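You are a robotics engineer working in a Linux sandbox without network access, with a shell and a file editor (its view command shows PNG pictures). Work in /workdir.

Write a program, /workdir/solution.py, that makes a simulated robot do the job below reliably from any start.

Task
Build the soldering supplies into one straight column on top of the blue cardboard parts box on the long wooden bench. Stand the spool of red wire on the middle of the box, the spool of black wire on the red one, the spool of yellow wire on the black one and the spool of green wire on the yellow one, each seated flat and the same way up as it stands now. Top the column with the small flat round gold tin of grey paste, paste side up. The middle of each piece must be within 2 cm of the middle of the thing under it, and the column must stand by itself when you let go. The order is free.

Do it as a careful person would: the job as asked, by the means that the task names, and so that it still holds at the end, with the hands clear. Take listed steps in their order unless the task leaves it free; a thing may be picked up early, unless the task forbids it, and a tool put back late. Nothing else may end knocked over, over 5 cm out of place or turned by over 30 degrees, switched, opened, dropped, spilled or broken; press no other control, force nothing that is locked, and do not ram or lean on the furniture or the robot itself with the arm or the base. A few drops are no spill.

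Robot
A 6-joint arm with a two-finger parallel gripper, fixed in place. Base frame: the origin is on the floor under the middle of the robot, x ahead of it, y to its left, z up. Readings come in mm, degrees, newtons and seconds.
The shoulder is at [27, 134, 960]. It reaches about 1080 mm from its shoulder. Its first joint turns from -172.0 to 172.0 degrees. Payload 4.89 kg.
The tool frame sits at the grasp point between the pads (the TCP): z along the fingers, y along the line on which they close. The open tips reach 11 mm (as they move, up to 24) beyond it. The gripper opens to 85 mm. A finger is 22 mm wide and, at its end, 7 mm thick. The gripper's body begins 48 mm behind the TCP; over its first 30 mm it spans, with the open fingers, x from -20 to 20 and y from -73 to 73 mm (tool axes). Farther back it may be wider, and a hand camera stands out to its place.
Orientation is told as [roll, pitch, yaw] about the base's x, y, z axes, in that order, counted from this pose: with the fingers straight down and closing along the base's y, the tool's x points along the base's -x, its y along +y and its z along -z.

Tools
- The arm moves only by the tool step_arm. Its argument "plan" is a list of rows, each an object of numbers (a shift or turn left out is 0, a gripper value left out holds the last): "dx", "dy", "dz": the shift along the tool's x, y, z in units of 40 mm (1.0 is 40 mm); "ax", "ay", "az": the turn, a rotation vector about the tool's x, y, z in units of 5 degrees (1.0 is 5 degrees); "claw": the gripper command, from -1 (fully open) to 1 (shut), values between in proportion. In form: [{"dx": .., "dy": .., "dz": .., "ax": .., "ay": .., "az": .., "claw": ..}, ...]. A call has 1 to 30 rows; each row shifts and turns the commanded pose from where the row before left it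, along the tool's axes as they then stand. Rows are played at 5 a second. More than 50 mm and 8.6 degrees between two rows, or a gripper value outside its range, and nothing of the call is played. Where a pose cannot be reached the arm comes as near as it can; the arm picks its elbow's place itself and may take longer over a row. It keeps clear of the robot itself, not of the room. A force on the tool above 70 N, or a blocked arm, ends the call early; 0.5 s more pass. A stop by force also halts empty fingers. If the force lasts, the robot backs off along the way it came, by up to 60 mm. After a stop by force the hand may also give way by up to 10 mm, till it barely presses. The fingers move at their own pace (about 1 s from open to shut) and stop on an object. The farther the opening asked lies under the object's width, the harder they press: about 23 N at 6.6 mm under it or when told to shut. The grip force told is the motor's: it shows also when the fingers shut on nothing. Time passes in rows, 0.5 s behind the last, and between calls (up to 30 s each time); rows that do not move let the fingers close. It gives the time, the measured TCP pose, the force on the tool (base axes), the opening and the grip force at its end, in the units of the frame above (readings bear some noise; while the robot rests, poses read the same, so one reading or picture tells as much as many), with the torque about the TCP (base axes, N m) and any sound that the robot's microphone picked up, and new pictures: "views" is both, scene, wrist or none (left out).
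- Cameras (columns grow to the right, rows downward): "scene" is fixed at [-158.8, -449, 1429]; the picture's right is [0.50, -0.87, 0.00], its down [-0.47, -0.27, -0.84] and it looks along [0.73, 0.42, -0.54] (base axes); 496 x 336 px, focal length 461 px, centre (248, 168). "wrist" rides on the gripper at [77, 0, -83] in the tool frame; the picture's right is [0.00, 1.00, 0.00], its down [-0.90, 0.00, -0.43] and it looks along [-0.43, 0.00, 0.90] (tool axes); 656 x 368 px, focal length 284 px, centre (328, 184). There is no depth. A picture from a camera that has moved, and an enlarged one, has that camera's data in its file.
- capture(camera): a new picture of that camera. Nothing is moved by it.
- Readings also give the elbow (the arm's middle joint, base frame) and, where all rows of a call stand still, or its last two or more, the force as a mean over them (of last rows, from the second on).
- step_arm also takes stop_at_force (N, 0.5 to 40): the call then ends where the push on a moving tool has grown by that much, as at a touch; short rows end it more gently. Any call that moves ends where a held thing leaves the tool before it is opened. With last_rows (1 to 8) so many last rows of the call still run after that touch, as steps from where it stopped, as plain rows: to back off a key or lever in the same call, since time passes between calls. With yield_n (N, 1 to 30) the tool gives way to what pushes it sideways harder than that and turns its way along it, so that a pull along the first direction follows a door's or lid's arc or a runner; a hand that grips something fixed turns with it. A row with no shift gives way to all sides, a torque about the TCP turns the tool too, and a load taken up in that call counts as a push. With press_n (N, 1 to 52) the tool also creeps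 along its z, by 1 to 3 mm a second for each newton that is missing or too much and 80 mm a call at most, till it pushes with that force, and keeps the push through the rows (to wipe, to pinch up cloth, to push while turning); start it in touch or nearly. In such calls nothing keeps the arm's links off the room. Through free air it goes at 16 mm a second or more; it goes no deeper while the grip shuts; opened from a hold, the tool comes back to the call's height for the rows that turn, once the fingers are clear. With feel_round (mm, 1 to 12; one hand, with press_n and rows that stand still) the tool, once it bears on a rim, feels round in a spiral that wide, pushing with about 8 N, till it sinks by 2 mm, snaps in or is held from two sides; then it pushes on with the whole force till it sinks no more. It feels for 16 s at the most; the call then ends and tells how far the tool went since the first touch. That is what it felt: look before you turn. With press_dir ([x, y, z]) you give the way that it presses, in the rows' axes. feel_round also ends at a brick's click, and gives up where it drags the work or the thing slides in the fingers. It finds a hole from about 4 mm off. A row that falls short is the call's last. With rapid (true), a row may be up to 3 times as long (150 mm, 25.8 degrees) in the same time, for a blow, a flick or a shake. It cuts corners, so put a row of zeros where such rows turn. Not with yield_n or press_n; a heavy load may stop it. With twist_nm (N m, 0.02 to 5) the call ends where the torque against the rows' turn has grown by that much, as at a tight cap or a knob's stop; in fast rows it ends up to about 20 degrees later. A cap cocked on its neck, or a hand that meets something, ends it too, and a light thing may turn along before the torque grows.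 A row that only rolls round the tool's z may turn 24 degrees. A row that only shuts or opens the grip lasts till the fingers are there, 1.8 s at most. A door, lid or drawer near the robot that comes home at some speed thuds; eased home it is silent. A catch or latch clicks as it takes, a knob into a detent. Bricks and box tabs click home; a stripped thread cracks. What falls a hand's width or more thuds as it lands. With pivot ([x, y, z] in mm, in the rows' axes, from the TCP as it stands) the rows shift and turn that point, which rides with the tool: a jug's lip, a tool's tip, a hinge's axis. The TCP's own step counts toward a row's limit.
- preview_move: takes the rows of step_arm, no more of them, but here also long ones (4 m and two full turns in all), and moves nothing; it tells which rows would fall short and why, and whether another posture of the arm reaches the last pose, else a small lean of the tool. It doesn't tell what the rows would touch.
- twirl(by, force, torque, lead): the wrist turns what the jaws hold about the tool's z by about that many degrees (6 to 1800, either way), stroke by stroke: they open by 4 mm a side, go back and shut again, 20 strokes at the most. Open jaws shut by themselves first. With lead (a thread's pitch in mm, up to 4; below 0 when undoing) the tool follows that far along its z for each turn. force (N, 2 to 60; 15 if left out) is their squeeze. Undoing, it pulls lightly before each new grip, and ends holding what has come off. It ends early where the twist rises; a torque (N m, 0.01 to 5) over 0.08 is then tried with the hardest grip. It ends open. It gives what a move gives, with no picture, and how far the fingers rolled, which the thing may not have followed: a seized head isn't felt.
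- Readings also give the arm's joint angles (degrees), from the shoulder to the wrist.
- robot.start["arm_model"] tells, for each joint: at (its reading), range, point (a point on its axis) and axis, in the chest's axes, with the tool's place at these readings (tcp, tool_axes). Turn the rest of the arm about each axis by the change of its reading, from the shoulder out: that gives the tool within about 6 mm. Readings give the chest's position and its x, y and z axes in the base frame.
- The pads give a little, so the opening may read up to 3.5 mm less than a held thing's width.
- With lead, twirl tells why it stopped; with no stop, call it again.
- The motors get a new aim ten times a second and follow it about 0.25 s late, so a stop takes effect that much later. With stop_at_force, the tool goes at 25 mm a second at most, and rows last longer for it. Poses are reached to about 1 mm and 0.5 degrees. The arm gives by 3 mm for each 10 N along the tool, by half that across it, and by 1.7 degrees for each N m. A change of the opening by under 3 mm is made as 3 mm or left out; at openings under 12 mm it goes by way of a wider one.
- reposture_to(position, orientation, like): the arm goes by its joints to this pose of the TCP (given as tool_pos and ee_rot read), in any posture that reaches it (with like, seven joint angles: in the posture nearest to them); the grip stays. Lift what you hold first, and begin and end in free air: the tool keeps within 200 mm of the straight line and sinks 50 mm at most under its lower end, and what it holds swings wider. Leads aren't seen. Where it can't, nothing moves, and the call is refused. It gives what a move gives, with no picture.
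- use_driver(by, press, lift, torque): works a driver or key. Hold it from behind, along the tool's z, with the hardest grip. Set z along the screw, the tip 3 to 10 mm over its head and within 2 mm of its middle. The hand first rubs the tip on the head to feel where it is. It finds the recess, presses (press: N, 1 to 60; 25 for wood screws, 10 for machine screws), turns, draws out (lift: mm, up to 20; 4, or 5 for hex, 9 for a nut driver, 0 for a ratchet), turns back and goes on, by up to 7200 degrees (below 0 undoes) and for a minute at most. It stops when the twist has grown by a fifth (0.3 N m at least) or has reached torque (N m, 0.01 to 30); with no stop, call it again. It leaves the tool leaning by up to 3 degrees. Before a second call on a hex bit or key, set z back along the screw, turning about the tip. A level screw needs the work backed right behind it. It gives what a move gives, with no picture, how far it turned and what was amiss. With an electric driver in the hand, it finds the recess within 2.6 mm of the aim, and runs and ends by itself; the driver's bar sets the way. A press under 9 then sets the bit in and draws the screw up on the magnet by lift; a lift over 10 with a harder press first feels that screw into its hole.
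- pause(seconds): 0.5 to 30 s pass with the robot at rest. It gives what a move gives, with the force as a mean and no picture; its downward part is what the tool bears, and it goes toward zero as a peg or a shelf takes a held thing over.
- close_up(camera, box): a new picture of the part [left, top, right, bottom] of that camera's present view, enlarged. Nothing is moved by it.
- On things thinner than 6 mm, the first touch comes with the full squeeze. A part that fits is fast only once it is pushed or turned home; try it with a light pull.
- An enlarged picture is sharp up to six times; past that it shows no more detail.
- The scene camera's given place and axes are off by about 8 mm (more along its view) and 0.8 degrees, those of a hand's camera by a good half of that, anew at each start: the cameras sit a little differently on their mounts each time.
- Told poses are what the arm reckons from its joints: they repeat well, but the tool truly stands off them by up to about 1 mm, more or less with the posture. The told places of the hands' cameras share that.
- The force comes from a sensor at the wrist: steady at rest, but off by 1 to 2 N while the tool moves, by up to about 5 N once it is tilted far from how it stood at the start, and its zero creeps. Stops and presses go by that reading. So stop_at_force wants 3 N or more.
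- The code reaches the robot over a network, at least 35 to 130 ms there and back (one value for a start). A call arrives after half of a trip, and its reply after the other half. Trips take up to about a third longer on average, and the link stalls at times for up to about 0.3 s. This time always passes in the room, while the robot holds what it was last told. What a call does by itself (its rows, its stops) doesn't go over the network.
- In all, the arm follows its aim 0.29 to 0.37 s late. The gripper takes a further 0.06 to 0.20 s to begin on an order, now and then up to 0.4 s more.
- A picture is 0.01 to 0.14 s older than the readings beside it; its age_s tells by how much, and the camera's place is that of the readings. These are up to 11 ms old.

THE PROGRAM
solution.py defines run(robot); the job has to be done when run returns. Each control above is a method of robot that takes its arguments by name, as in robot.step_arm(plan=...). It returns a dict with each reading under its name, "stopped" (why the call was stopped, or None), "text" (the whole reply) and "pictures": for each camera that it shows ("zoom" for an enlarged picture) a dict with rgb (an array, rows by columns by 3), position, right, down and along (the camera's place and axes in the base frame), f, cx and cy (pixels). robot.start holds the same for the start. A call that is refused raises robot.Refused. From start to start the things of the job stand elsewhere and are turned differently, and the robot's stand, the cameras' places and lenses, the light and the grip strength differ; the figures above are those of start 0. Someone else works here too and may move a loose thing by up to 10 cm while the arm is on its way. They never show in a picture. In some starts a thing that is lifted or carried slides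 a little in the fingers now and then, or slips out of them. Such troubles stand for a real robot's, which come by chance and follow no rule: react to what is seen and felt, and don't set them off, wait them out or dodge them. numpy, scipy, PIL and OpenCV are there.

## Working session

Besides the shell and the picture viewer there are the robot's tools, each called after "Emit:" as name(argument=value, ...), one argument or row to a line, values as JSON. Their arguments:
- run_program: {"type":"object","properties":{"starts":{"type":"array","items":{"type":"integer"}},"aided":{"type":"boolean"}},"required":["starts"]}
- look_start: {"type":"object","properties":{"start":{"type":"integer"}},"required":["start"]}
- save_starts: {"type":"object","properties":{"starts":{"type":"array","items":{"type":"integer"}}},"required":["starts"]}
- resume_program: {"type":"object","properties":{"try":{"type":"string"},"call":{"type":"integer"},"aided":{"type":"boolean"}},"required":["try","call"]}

Start 0 reads:
time: 0.0
tool_pos: [383.8, 217.5, 1002.4]
ee_rot: [0.0, 0.0, 0.0]
wrist_force: [0.0, 0.0, 0.0]
ft_torque: [0.0, 0.0, 0.0]
grip_width: 85.2
grasp_force: 0.1
joint angles: [13.8, -14.2, 0.0, 123.2, 109.0, 90.0, 13.8]
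elbow: [-42.9, -17.9, 1372.0]
chest position: [0.0, 0.1, 960.0]
chest axes: [[1.0, 0.0, 0.0], [0.0, 1.0, 0.0], [0.0, 0.0, 1.0]]
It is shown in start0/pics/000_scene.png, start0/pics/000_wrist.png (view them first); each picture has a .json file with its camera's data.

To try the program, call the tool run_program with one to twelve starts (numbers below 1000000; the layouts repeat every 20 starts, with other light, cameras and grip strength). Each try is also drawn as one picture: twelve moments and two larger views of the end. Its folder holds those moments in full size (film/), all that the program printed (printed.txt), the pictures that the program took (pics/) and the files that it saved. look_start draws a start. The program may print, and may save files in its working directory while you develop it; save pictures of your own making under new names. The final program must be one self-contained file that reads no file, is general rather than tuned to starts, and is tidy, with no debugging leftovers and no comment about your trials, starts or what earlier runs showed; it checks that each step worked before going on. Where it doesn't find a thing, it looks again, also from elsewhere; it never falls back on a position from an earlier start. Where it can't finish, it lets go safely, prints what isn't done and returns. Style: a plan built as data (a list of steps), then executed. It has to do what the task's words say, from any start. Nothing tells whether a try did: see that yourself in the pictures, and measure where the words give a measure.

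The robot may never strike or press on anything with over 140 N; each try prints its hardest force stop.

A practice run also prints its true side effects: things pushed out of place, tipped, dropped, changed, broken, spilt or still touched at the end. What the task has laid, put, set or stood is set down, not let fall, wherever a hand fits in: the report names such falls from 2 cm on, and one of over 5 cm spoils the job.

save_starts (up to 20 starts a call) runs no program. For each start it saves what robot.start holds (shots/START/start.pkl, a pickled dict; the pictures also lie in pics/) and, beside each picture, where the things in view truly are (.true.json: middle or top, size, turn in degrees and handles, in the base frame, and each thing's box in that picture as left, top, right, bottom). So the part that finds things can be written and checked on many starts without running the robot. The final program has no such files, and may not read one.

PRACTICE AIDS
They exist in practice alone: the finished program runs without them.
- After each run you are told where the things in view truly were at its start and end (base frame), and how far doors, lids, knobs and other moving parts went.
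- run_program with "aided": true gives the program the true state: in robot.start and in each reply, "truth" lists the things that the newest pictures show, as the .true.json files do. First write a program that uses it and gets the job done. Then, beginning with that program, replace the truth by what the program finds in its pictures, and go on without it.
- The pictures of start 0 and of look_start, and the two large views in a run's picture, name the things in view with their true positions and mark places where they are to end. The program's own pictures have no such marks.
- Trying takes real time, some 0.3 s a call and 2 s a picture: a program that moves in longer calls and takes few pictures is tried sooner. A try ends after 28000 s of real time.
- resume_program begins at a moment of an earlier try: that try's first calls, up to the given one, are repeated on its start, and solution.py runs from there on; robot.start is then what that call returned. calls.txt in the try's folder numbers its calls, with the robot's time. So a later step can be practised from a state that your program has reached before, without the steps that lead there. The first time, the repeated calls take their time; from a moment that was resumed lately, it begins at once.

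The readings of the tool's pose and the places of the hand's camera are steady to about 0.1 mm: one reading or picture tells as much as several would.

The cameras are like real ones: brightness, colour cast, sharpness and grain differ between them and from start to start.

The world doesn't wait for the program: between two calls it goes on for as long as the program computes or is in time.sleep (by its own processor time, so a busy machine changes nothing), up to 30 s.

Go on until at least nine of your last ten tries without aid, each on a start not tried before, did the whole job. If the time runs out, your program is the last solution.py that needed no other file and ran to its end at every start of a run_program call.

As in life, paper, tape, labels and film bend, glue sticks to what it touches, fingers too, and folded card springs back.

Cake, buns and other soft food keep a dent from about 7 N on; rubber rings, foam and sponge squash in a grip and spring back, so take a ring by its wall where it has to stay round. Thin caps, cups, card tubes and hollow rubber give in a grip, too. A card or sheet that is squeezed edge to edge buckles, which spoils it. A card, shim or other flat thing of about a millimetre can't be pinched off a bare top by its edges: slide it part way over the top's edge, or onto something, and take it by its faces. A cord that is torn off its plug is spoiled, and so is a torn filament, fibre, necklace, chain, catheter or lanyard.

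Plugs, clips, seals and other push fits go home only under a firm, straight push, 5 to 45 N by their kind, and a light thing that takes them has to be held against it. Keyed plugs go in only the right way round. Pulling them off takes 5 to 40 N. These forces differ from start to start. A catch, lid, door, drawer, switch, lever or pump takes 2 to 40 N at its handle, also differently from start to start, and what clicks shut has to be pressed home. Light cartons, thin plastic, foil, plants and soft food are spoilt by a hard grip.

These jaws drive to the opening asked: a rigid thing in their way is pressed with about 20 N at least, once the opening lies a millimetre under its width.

```bash
cd /workdir; ls -laR . | head -50; cat start0/pics/*.json; nproc; free -g; python3 -c "import cv2, numpy, scipy, sys; print(cv2.__version__, numpy.__version__, scipy.__version__, sys.version)"
```

```text
.:
total 16
drwxr-xr-x  4 agent agent 4096 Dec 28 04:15 .
drwxr-xr-x 22 root  root  4096 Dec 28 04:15 ..
drwxr-xr-x  2 agent agent 4096 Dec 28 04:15 pics
drwxr-xr-x  3 agent agent 4096 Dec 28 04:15 start0

./pics:
total 8
drwxr-xr-x 2 agent agent 4096 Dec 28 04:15 .
drwxr-xr-x 4 agent agent 4096 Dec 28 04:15 ..

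./start0:
total 12
drwxr-xr-x 3 agent agent 4096 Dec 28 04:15 .
drwxr-xr-x 4 agent agent 4096 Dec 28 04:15 ..
drwxr-xr-x 2 agent agent 4096 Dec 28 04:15 pics

./start0/pics:
total 604
drwxr-xr-x 2 agent agent   4096 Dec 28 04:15 .
drwxr-xr-x 3 agent agent   4096 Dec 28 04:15 ..
-rw-r--r-- 1 agent agent    197 Jan  1  1970 000_scene.json
-rw-r--r-- 1 agent agent 302138 Jan  1  1970 000_scene.png
-rw-r--r-- 1 agent agent    193 Jan  1  1970 000_wrist.json
-rw-r--r-- 1 agent agent 297741 Jan  1  1970 000_wrist.png
{"position": [-158.8, -449.0, 1429.0], "right": [0.4965, -0.868, 0.0], "down": [-0.4725, -0.2703, -0.8389], "along": [0.7282, 0.4165, -0.5443], "f": 461.4, "cx": 248.0, "cy": 168.0, "age_s": 0.064}{"position": [306.1, 217.3, 1086.4], "right": [0.0006, 1.0, 0.0004], "down": [0.9022, -0.0008, 0.4313], "along": [0.4313, 0.0001, -0.9022], "f": 283.6, "cx": 328.0, "cy": 184.0, "age_s": 0.033}2
               total        used        free      shared  buff/cache   available
Mem:               3           0           3           0           0           3
Swap:              0           0           0
4.12.0 2.3.5 1.16.1 3.13.15 (main, Aug  5 2026, 12:25:43) [GCC 15.3.0]
```

View /workdir/start0/pics/000_scene.png

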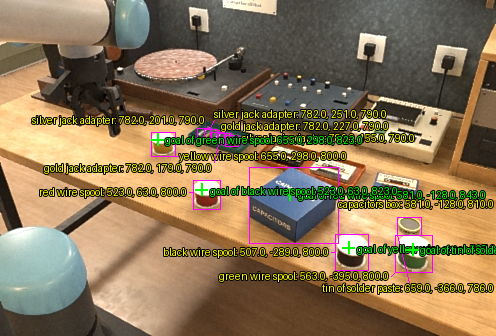

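View /workdir/start0/pics/000_wrist.png

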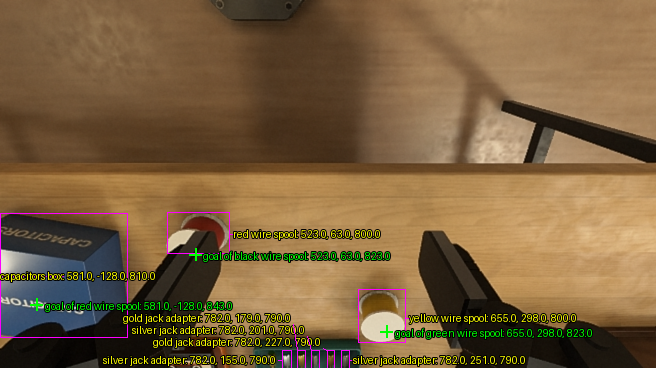

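Emit:
save_starts(
  starts=[0,1,2,3,4,5,6,7,8,9,10,11,12,13,14,15,16,17,18,19],
)

```text
shots/0: start.pkl, pics/000_scene.true.json, pics/000_wrist.true.json
shots/1: start.pkl, pics/000_scene.true.json, pics/000_wrist.true.json
shots/2: start.pkl, pics/000_scene.true.json, pics/000_wrist.true.json
shots/3: start.pkl, pics/000_scene.true.json, pics/000_wrist.true.json
shots/4: start.pkl, pics/000_scene.true.json, pics/000_wrist.true.json
shots/5: start.pkl, pics/000_scene.true.json, pics/000_wrist.true.json
shots/6: start.pkl, pics/000_scene.true.json, pics/000_wrist.true.json
shots/7: start.pkl, pics/000_scene.true.json, pics/000_wrist.true.json
shots/8: start.pkl, pics/000_scene.true.json, pics/000_wrist.true.json
shots/9: start.pkl, pics/000_scene.true.json, pics/000_wrist.true.json
shots/10: start.pkl, pics/000_scene.true.json, pics/000_wrist.true.json
shots/11: start.pkl, pics/000_scene.true.json, pics/000_wrist.true.json
shots/12: start.pkl, pics/000_scene.true.json, pics/000_wrist.true.json
shots/13: start.pkl, pics/000_scene.true.json, pics/000_wrist.true.json
shots/14: start.pkl, pics/000_scene.true.json, pics/000_wrist.true.json
shots/15: start.pkl, pics/000_scene.true.json, pics/000_wrist.true.json
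shots/16: start.pkl, pics/000_scene.true.json, pics/000_wrist.true.json
shots/17: start.pkl, pics/000_scene.true.json, pics/000_wrist.true.json
shots/18: start.pkl, pics/000_scene.true.json, pics/000_wrist.true.json
shots/19: start.pkl, pics/000_scene.true.json, pics/000_wrist.true.json
```

```bash
cd /workdir; ls -R shots/0; cat shots/0/pics/000_scene.true.json; echo; python3 -c "
import pickle
s=pickle.load(open('shots/0/start.pkl','rb'))
for k,v in s.items():
    if k=='pictures':
        for c,p in v.items(): print(c,{a:(b if a!='rgb' else b.shape) for a,b in p.items()})
    else: print(k,v)
"
```

```text
shots/0:
pics
start.pkl

shots/0/pics:
000_scene.json
000_scene.png
000_scene.true.json
000_wrist.json
000_wrist.png
000_wrist.true.json
{"time_s": 0.0, "things": [{"name": "red wire spool", "centre": [523.0, 63.0, 800.0], "size": [60.0, 60.0, 40.0], "yaw": 126.0, "tilt": 0, "foot_top_z": [780.0, 820.0], "box": [193, 180, 220, 209]}, {"name": "capacitors box", "centre": [581.0, -128.0, 810.0], "size": [130.0, 150.0, 60.0], "yaw": -102.0, "tilt": 0, "foot_top_z": [780.0, 840.0], "box": [249, 167, 338, 243]}, {"name": "black wire spool", "centre": [507.0, -289.0, 800.0], "size": [60.0, 60.0, 40.0], "yaw": 115.0, "tilt": 0, "foot_top_z": [780.0, 820.0], "box": [335, 234, 368, 270]}, {"name": "yellow wire spool", "centre": [655.0, 298.0, 800.0], "size": [60.0, 60.0, 40.0], "yaw": -68.0, "tilt": 0, "foot_top_z": [780.0, 820.0], "box": [151, 132, 175, 156]}, {"name": "green wire spool", "centre": [563.0, -395.0, 800.0], "size": [60.0, 60.0, 40.0], "yaw": 17.0, "tilt": 0, "foot_top_z": [780.0, 820.0], "box": [395, 235, 432, 272]}, {"name": "tin of solder paste", "centre": [659.0, -366.0, 786.0], "size": [46.0, 46.0, 13.0], "yaw": -47.0, "tilt": 0, "foot_top_z": [780.0, 793.0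], "box": [397, 217, 421, 235]}, {"name": "gold jack adapter", "centre": [782.0, 227.0, 790.0], "size": [12.0, 12.0, 56.0], "yaw": -90.0, "tilt": 90, "foot_top_z": [783.0, 797.0], "box": [204, 129, 217, 140]}, {"name": "silver jack adapter", "centre": [782.0, 201.0, 790.0], "size": [12.0, 12.0, 56.0], "yaw": -90.0, "tilt": 90, "foot_top_z": [783.0, 797.0], "box": [211, 132, 224, 142]}, {"name": "silver jack adapter", "centre": [782.0, 251.0, 790.0], "size": [12.0, 12.0, 56.0], "yaw": -90.0, "tilt": 90, "foot_top_z": [783.0, 797.0], "box": [197, 128, 210, 138]}, {"name": "gold jack adapter", "centre": [782.0, 179.0, 790.0], "size": [12.0, 12.0, 56.0], "yaw": -90.0, "tilt": 90, "foot_top_z": [783.0, 797.0], "box": [218, 133, 231, 144]}, {"name": "silver jack adapter", "centre": [782.0, 155.0, 790.0], "size": [12.0, 12.0, 56.0], "yaw": -90.0, "tilt": 90, "foot_top_z": [783.0, 797.0], "box": [225, 135, 238, 146]}]}
stopped None
text time: 0.0
tool_pos: [383.8, 217.5, 1002.4]
ee_rot: [0.0, 0.0, 0.0]
wrist_force: [0.0, 0.0, 0.0]
ft_torque: [0.0, 0.0, 0.0]
grip_width: 85.2
grasp_force: 0.1
joint angles: [13.8, -14.2, 0.0, 123.2, 109.0, 90.0, 13.8]
elbow: [-42.9, -17.9, 1372.0]
chest position: [0.0, 0.1, 960.0]
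chest axes: [[1.0, 0.0, 0.0], [0.0, 1.0, 0.0], [0.0, 0.0, 1.0]]
time 0.0
tool_pos [383.8, 217.5, 1002.4]
ee_rot [0.0, 0.0, 0.0]
wrist_force [0.0, 0.0, 0.0]
ft_torque [0.0, 0.0, 0.0]
grip_width 85.2
grasp_force 0.1
joint angles [13.8, -14.2, 0.0, 123.2, 109.0, 90.0, 13.8]
elbow [-42.9, -17.9, 1372.0]
chest position [0.0, 0.1, 960.0]
chest axes [[1.0, 0.0, 0.0], [0.0, 1.0, 0.0], [0.0, 0.0, 1.0]]
scene {'position': array([-158.8, -449. , 1429. ]), 'right': array([ 0.4965, -0.868 ,  0.    ]), 'down': array([-0.4725, -0.2703, -0.8389]), 'along': array([ 0.7282,  0.4165, -0.5443]), 'f': 461.4, 'cx': 248.0, 'cy': 168.0, 'age_s': 0.064, 'rgb': (336, 496, 3)}
wrist {'position': array([ 306.1,  217.3, 1086.4]), 'right': array([6.e-04, 1.e+00, 4.e-04]), 'down': array([ 9.022e-01, -8.000e-04,  4.313e-01]), 'along': array([ 4.313e-01,  1.000e-04, -9.022e-01]), 'f': 283.6, 'cx': 328.0, 'cy': 184.0, 'age_s': 0.033, 'rgb': (368, 656, 3)}
arm_model {'at': [13.79, -14.23, 0.0, 123.22, 109.01, 89.97, 13.79], 'range': [[-170.0, 170.0], [-95.0, 112.0], [0.0, 0.0], [2.0, 164.0], [-66.0, 273.0], [-170.0, 170.0], [-175.0, 175.0]], 'point': [[60.0, 0.0, 0.0], [27.1, 134.0, 0.0], [27.1, 134.0, 0.0], [-43.1, -18.1, 412.0], [316.8, 70.3, 284.4], [286.6, 193.6, 284.4], [383.7, 217.5, 184.4]], 'axis': [[0.0, 0.0, 1.0], [-0.2384, 0.9712, 0.0], [0.0, 0.0, 0.0], [-0.2384, 0.9712, 0.0], [0.2384, -0.9712, 0.0], [-0.9712, -0.2384, -0.0003], [0.0002, 0.0006, -1.0]], 'slides': [False, False, False, False, False, False, False], 'tcp': [383.7, 217.6, 42.4], 'tool_axes': [[-1.0, 0.0, -0.0002], [0.0, 1.0, 0.0006], [0.0002, 0.0006, -1.0]]}
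```

```bash
cd /workdir; python3 -c "
import pickle, json, numpy as np, cv2
for i in range(20):
    s=pickle.load(open(f'shots/{i}/start.pkl','rb'))
    t=json.load(open(f'shots/{i}/pics/000_scene.true.json'))['things']
    t2=json.load(open(f'shots/{i}/pics/000_wrist.true.json'))['things']
    print(i, s['tool_pos'], s['ee_rot'], s['pictures']['scene']['position'], s['pictures']['scene']['along'], s['pictures']['scene']['f'], s['pictures']['wrist']['f'], s['chest position'], s['arm_model']['point'][1])
    seen=set()
    for src,tt in (('S',t),('W',t2)):
      for o in tt:
        if 'jack' in o['name'] or o['name'] in seen: continue
        seen.add(o['name'])
        print('    ',src,o['name'],o['centre'],o['size'],o['yaw'],o['foot_top_z'])
ims=[pickle.load(open(f'shots/{i}/start.pkl','rb'))['pictures']['scene']['rgb'] for i in range(20)]
for k in range(0,20,4):
    m=np.vstack([np.hstack(ims[k:k+2]),np.hstack(ims[k+2:k+4])])
    cv2.imwrite(f'/tmp/m{k}.png',cv2.resize(m[...,::-1],None,fx=1.7,fy=1.7,interpolation=cv2.INTER_CUBIC))
"
```

```text
0 [383.8, 217.5, 1002.4] [0.0, 0.0, 0.0] [-158.8 -449.  1429. ] [ 0.7282  0.4165 -0.5443] 461.4 283.6 [0.0, 0.1, 960.0] [27.1, 134.0, 0.0]
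     S red wire spool [523.0, 63.0, 800.0] [60.0, 60.0, 40.0] 126.0 [780.0, 820.0]
     S capacitors box [581.0, -128.0, 810.0] [130.0, 150.0, 60.0] -102.0 [780.0, 840.0]
     S black wire spool [507.0, -289.0, 800.0] [60.0, 60.0, 40.0] 115.0 [780.0, 820.0]
     S yellow wire spool [655.0, 298.0, 800.0] [60.0, 60.0, 40.0] -68.0 [780.0, 820.0]
     S green wire spool [563.0, -395.0, 800.0] [60.0, 60.0, 40.0] 17.0 [780.0, 820.0]
     S tin of solder paste [659.0, -366.0, 786.0] [46.0, 46.0, 13.0] -47.0 [780.0, 793.0]
1 [387.7, -426.7, 1004.7] [-0.1, 0.0, 0.0] [ 937.  -409.  1682.9] [-0.4721  0.334  -0.8158] 340.2 283.6 [0.0, -0.1, 959.9] [186.9, 54.2, 0.0]
     S red wire spool [663.0, 185.0, 800.0] [60.0, 60.0, 40.0] 0.0 [780.0, 820.0]
     S capacitors box [685.0, 13.0, 810.0] [130.0, 150.0, 60.0] 89.0 [780.0, 840.0]
     S black wire spool [654.0, -432.0, 800.0] [60.0, 60.0, 40.0] -31.0 [780.0, 820.0]
     S yellow wire spool [552.0, 309.0, 800.0] [60.0, 60.0, 40.0] 41.0 [780.0, 820.0]
     S green wire spool [516.0, -287.0, 800.0] [60.0, 60.0, 40.0] -79.0 [780.0, 820.0]
     S tin of solder paste [552.0, -438.0, 786.0] [46.0, 46.0, 13.0] -95.0 [780.0, 793.0]
2 [528.7, 158.4, 1045.9] [0.0, 0.0, -0.1] [1105.6  585.6 1492.4] [-0.6277 -0.5025 -0.5945] 373.0 283.6 [0.2, -0.2, 960.0] [52.7, 137.8, 0.0]
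     S red wire spool [543.0, 93.0, 800.0] [60.0, 60.0, 40.0] 49.0 [780.0, 820.0]
     S capacitors box [661.0, -198.0, 810.0] [130.0, 150.0, 60.0] 61.0 [780.0, 840.0]
     S black wire spool [528.0, -383.0, 800.0] [60.0, 60.0, 40.0] 76.0 [780.0, 820.0]
     S yellow wire spool [524.0, 419.0, 800.0] [60.0, 60.0, 40.0] 114.0 [780.0, 820.0]
     S green wire spool [656.0, -497.0, 800.0] [60.0, 60.0, 40.0] 40.0 [780.0, 820.0]
     S tin of solder paste [515.0, -228.0, 786.0] [46.0, 46.0, 13.0] 160.0 [780.0, 793.0]
     S teal adapter tray [830.0, 240.0, 790.0] [170.0, 100.0, 20.0] -90.0 [780.0, 800.0]
     S demo cassette [830.0, 35.0, 789.0] [100.0, 64.0, 11.0] -90.0 [784.0, 795.0]
     S orange tape tray [830.0, -30.0, 788.0] [270.0, 110.0, 16.0] -90.0 [780.0, 796.0]
3 [640.0, -35.3, 1044.8] [0.0, 0.0, 0.0] [1099.4  584.4 1934.4] [-0.4439 -0.4128 -0.7953] 461.6 283.6 [0.0, 0.1, 960.0] [99.9, 132.1, 0.0]
     S red wire spool [733.0, 253.0, 800.0] [60.0, 60.0, 40.0] 3.0 [780.0, 820.0]
     S capacitors box [682.0, -24.0, 810.0] [130.0, 150.0, 60.0] -174.0 [780.0, 840.0]
     S black wire spool [700.0, -404.0, 800.0] [60.0, 60.0, 40.0] 104.0 [780.0, 820.0]
     S yellow wire spool [528.0, 362.0, 800.0] [60.0, 60.0, 40.0] -128.0 [780.0, 820.0]
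     S green wire spool [710.0, -161.0, 800.0] [60.0, 60.0, 40.0] -179.0 [780.0, 820.0]
     S tin of solder paste [682.0, -504.0, 786.0] [46.0, 46.0, 13.0] 147.0 [780.0, 793.0]
     S demo cassette [830.0, -15.0, 789.0] [100.0, 64.0, 11.0] -90.0 [784.0, 795.0]
     S orange tape tray [830.0, -80.0, 788.0] [270.0, 110.0, 16.0] -90.0 [780.0, 796.0]
     S blank cassette [830.0, -145.0, 789.0] [100.0, 64.0, 11.0] -90.0 [784.0, 795.0]
     S teal adapter tray [830.0, 190.0, 790.0] [170.0, 100.0, 20.0] -90.0 [780.0, 800.0]
4 [622.0, -50.8, 1093.1] [0.0, 0.0, 0.0] [ 192.7  433.7 1522.7] [ 0.4625 -0.583  -0.668 ] 453.8 283.6 [0.1, 0.1, 960.0] [104.7, 130.6, 0.0]
     S red wire spool [648.0, 43.0, 800.0] [60.0, 60.0, 40.0] 12.0 [780.0, 820.0]
     S capacitors box [504.0, -49.0, 810.0] [130.0, 150.0, 60.0] -97.0 [780.0, 840.0]
     S black wire spool [591.0, -181.0, 800.0] [60.0, 60.0, 40.0] 14.0 [780.0, 820.0]
     S yellow wire spool [667.0, 197.0, 800.0] [60.0, 60.0, 40.0] 20.0 [780.0, 820.0]
     S green wire spool [631.0, -320.0, 800.0] [60.0, 60.0, 40.0] -78.0 [780.0, 820.0]
     S tin of solder paste [581.0, -485.0, 786.0] [46.0, 46.0, 13.0] -124.0 [780.0, 793.0]
     S demo cassette [780.0, -15.0, 789.0] [100.0, 64.0, 11.0] -90.0 [784.0, 795.0]
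     S orange tape tray [780.0, -80.0, 788.0] [270.0, 110.0, 16.0] -90.0 [780.0, 796.0]
     S blank cassette [780.0, -145.0, 789.0] [100.0, 64.0, 11.0] -90.0 [784.0, 795.0]
     S teal adapter tray [780.0, 190.0, 790.0] [170.0, 100.0, 20.0] -90.0 [780.0, 800.0]
     S rehearsal cassette [800.0, -300.0, 785.0] [100.0, 64.0, 11.0] -82.0 [780.0, 791.0]Traceback (most recent call last):
  File "<string>", line 13, in <module>
    print('    ',src,o['name'],o['centre'],o['size'],o['yaw'],o['foot_top_z'])
                                           ~^^^^^^^^
KeyError: 'size'
```

View /tmp/m0.png

```text
The path /tmp/m0.png does not exist. Please provide a valid path.
```

```bash
cd /workdir; python3 -c "
import pickle, json, numpy as np, cv2
for i in range(4,20):
    s=pickle.load(open(f'shots/{i}/start.pkl','rb'))
    t=json.load(open(f'shots/{i}/pics/000_scene.true.json'))['things']
    t2=json.load(open(f'shots/{i}/pics/000_wrist.true.json'))['things']
    print(i, s['tool_pos'], s['ee_rot'], s['pictures']['scene']['position'], s['pictures']['scene']['along'], s['pictures']['scene']['f'], s['pictures']['wrist']['f'], s['arm_model']['point'][0], s['arm_model']['point'][1])
    seen=set(); out=[]
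    for src,tt in (('S',t),('W',t2)):
      for o in tt:
        if 'jack' in o['name'] or 'cassette' in o['name'] or o['name'] in seen: continue
        seen.add(o['name'])
        if 'size' not in o: out.append(str(o)); continue
        out.append(f\"{src}:{o['name'].split()[0]} {[int(c) for c in o['centre']]}\"+(f\" {o['yaw']}\" if 'box' in o['name'] else ''))
    print('    ','; '.join(out))
ims=[pickle.load(open(f'shots/{i}/start.pkl','rb'))['pictures']['scene']['rgb'] for i in range(20)]
for k in range(0,20,4):
    m=np.vstack([np.hstack(ims[k:k+2]),np.hstack(ims[k+2:k+4])])
    cv2.imwrite(f'/tmp/m{k}.png',cv2.resize(m[...,::-1],None,fx=1.5,fy=1.5,interpolation=cv2.INTER_CUBIC))
"
```

```text
4 [622.0, -50.8, 1093.1] [0.0, 0.0, 0.0] [ 192.7  433.7 1522.7] [ 0.4625 -0.583  -0.668 ] 453.8 283.6 [60.0, 0.0, 0.0] [104.7, 130.6, 0.0]
     S:red [648, 43, 800]; S:capacitors [504, -49, 810] -97.0; S:black [591, -181, 800]; S:yellow [667, 197, 800]; S:green [631, -320, 800]; S:tin [581, -485, 786]; S:orange [780, -80, 788]; S:teal [780, 190, 790]; {'name': 'master fader', 'centre': [975.0, -40.0, 837.0], 'handles': [[975.0, -40.0, 838.0]], 'moves': 'slides', 'axis': [1.0, 0.0, 0.0], 'now': 0.0, 'shut_open': [0.0, 60.0], 'box': [114, 132, 122, 140]}
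5 [584.9, -128.0, 1025.6] [-0.1, 0.0, 0.1] [ 1149.9 -1157.   1612.8] [-0.413   0.719  -0.5589] 441.3 283.6 [60.0, 0.0, 0.0] [124.8, 121.8, 0.0]
     S:red [625, 367, 800]; S:capacitors [622, 9, 810] -45.0; S:black [607, -196, 800]; S:yellow [698, 464, 800]; S:green [675, -488, 800]; S:tin [759, -606, 786]; S:orange [880, -30, 788]
6 [559.9, -24.9, 1043.1] [0.0, 0.0, 0.0] [1147.6  -11.9 1579.7] [-0.7016 -0.1613 -0.6941] 444.2 283.6 [60.0, 0.0, 0.0] [103.5, 131.0, 0.0]
     S:red [480, 107, 800]; S:capacitors [625, -134, 810] -175.0; S:black [494, -402, 800]; S:yellow [521, 21, 800]; S:green [557, -528, 800]; S:tin [498, -642, 786]; S:orange [780, -80, 788]; S:teal [780, 190, 790]
7 [554.9, 78.4, 1077.1] [0.0, 0.0, 0.0] [1231.9   30.  1700.3] [-0.675 -0.12  -0.728] 359.1 283.6 [60.0, 0.0, 0.0] [75.5, 137.1, 0.0]
     S:red [577, 212, 800]; S:capacitors [628, -46, 810] 61.0; S:black [707, -310, 800]; S:yellow [591, 379, 800]; S:green [569, -387, 800]; S:tin [721, -654, 786]; S:teal [830, 190, 790]; S:orange [830, -80, 788]
8 [475.2, 212.9, 1050.4] [0.0, 0.0, 0.0] [1094.9  121.6 1513.6] [-0.7171 -0.1876 -0.6712] 422.3 283.6 [60.0, 0.0, 0.0] [34.9, 135.7, 0.0]
     S:red [493, 86, 800]; S:capacitors [578, -84, 810] -6.0; S:black [604, -356, 800]; S:yellow [555, 262, 800]; S:green [496, -289, 800]; S:tin [461, -461, 786]; S:teal [780, 140, 790]
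9 [512.9, 374.0, 1102.3] [0.0, 0.0, -0.1] [ 125.6 -860.8 1460.3] [ 0.4736  0.6732 -0.5679] 383.7 283.6 [60.0, 0.0, 0.0] [-1.3, 123.6, 0.0]
     S:red [614, 207, 800]; S:capacitors [573, 23, 810] -164.0; S:black [580, -176, 800]; S:yellow [650, 325, 800]; S:green [632, -578, 800]; S:tin [556, -431, 786]
10 [443.3, 288.6, 1028.0] [0.0, 0.0, 0.0] [ 855.   453.  1734.9] [-0.2762 -0.4197 -0.8646] 285.9 283.6 [60.0, 0.0, 0.0] [11.1, 129.1, 0.0]
     S:red [746, 182, 800]; S:capacitors [684, -83, 810] -20.0; S:black [741, -341, 800]; S:yellow [733, 369, 800]; S:green [572, -406, 800]; S:tin [786, -553, 786]
11 [562.3, -218.7, 1081.3] [0.0, 0.0, 0.0] [ 973.8 -338.6 1715.1] [-0.4306  0.2876 -0.8555] 324.6 283.6 [60.0, 0.0, 0.0] [144.3, 109.3, 0.0]
     S:red [659, 373, 800]; S:capacitors [662, -75, 810] 68.0; S:black [731, -439, 800]; S:yellow [539, 199, 800]; S:green [609, -440, 800]; S:tin [520, -383, 786]; S:orange [830, -30, 788]
12 [546.7, -124.3, 1105.4] [0.0, 0.0, 0.1] [1083.9 -422.5 1758.1] [-0.5216  0.2801 -0.8059] 388.6 283.6 [60.0, 0.0, 0.0] [128.5, 119.8, 0.0]
     S:red [581, 249, 800]; S:capacitors [589, 19, 810] 86.0; S:black [626, -403, 800]; S:yellow [624, 347, 800]; S:green [717, -452, 800]; S:tin [615, -646, 786]; S:orange [830, -130, 788]
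13 [451.9, -353.8, 1013.6] [0.0, 0.0, 0.0] [ 529.  -876.6 1453.9] [ 0.0578  0.7619 -0.6451] 333.0 283.6 [60.0, 0.0, 0.0] [175.5, 75.6, 0.0]
     S:red [539, 81, 800]; S:capacitors [644, -68, 810] 109.0; S:black [704, -469, 800]; S:yellow [725, 152, 800]; S:green [632, -379, 800]; S:tin [574, -502, 786]
14 [569.6, 61.1, 1071.5] [0.0, 0.0, 0.0] [ 197.2  612.3 1389.8] [ 0.4921 -0.6904 -0.5303] 398.4 283.6 [60.0, 0.0, 0.0] [80.0, 136.6, 0.0]
     S:red [583, 262, 800]; S:capacitors [690, -50, 810] 153.0; S:black [680, -250, 800]; S:yellow [676, 279, 800]; S:green [790, -396, 800]; S:tin [566, -521, 786]; S:teal [880, 190, 790]; S:orange [880, -80, 788]
15 [512.3, 227.5, 1005.7] [0.0, 0.0, 0.0] [1138.1 -195.8 1681.4] [-0.6738  0.0481 -0.7373] 365.4 283.6 [60.0, 0.0, 0.0] [32.9, 135.3, 0.0]
     S:red [489, 172, 800]; S:capacitors [541, -35, 810] -108.0; S:black [470, -384, 800]; S:yellow [622, 274, 800]; S:green [603, -378, 800]; S:tin [527, -702, 786]; S:teal [780, 190, 790]; S:velvet [770, 500, 794]
16 [426.3, -100.0, 1088.5] [-0.1, -0.1, 0.0] [ 884.6 -814.  1637.7] [-0.3535  0.5598 -0.7494] 275.4 283.6 [60.0, 0.0, 0.0] [141.0, 111.8, 0.0]
     S:red [585, 65, 800]; S:capacitors [605, -218, 810] -150.0; S:black [523, -383, 800]; S:yellow [556, 401, 800]; S:green [716, -641, 800]; S:tin [693, -373, 786]
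17 [347.2, -450.5, 1098.7] [0.0, 0.0, 0.0] [ 395.3  884.7 1521. ] [ 0.1176 -0.7673 -0.6304] 316.2 283.6 [60.0, 0.0, 0.0] [191.3, 42.6, 0.0]
     S:red [614, 86, 800]; S:capacitors [590, -187, 810] -170.0; S:black [637, -430, 800]; S:yellow [577, 508, 800]; S:green [547, -531, 800]; S:tin [535, -667, 786]
18 [574.9, -233.7, 1058.8] [-0.1, 0.0, 0.0] [1357.9   48.4 1551.9] [-0.7553 -0.1616 -0.6351] 352.3 283.6 [60.0, 0.0, 0.0] [145.1, 108.7, 0.0]
     S:red [739, 210, 800]; S:capacitors [703, -46, 810] 154.0; S:black [590, -265, 800]; S:yellow [576, 358, 800]; S:green [776, -546, 800]; S:tin [570, -389, 786]
19 [594.0, 8.8, 1099.5] [0.0, -0.1, -0.1] [1047.7  155.8 1640.2] [-0.5458 -0.2327 -0.805 ] 366.2 283.6 [60.0, 0.0, 0.0] [92.3, 134.2, 0.0]
     S:red [665, 82, 800]; S:capacitors [553, -127, 810] 170.0; S:black [659, -476, 800]; S:yellow [649, 278, 800]; S:green [600, -286, 800]; S:tin [467, -378, 786]; S:orange [780, -80, 788]; S:teal [780, 190, 790]
```

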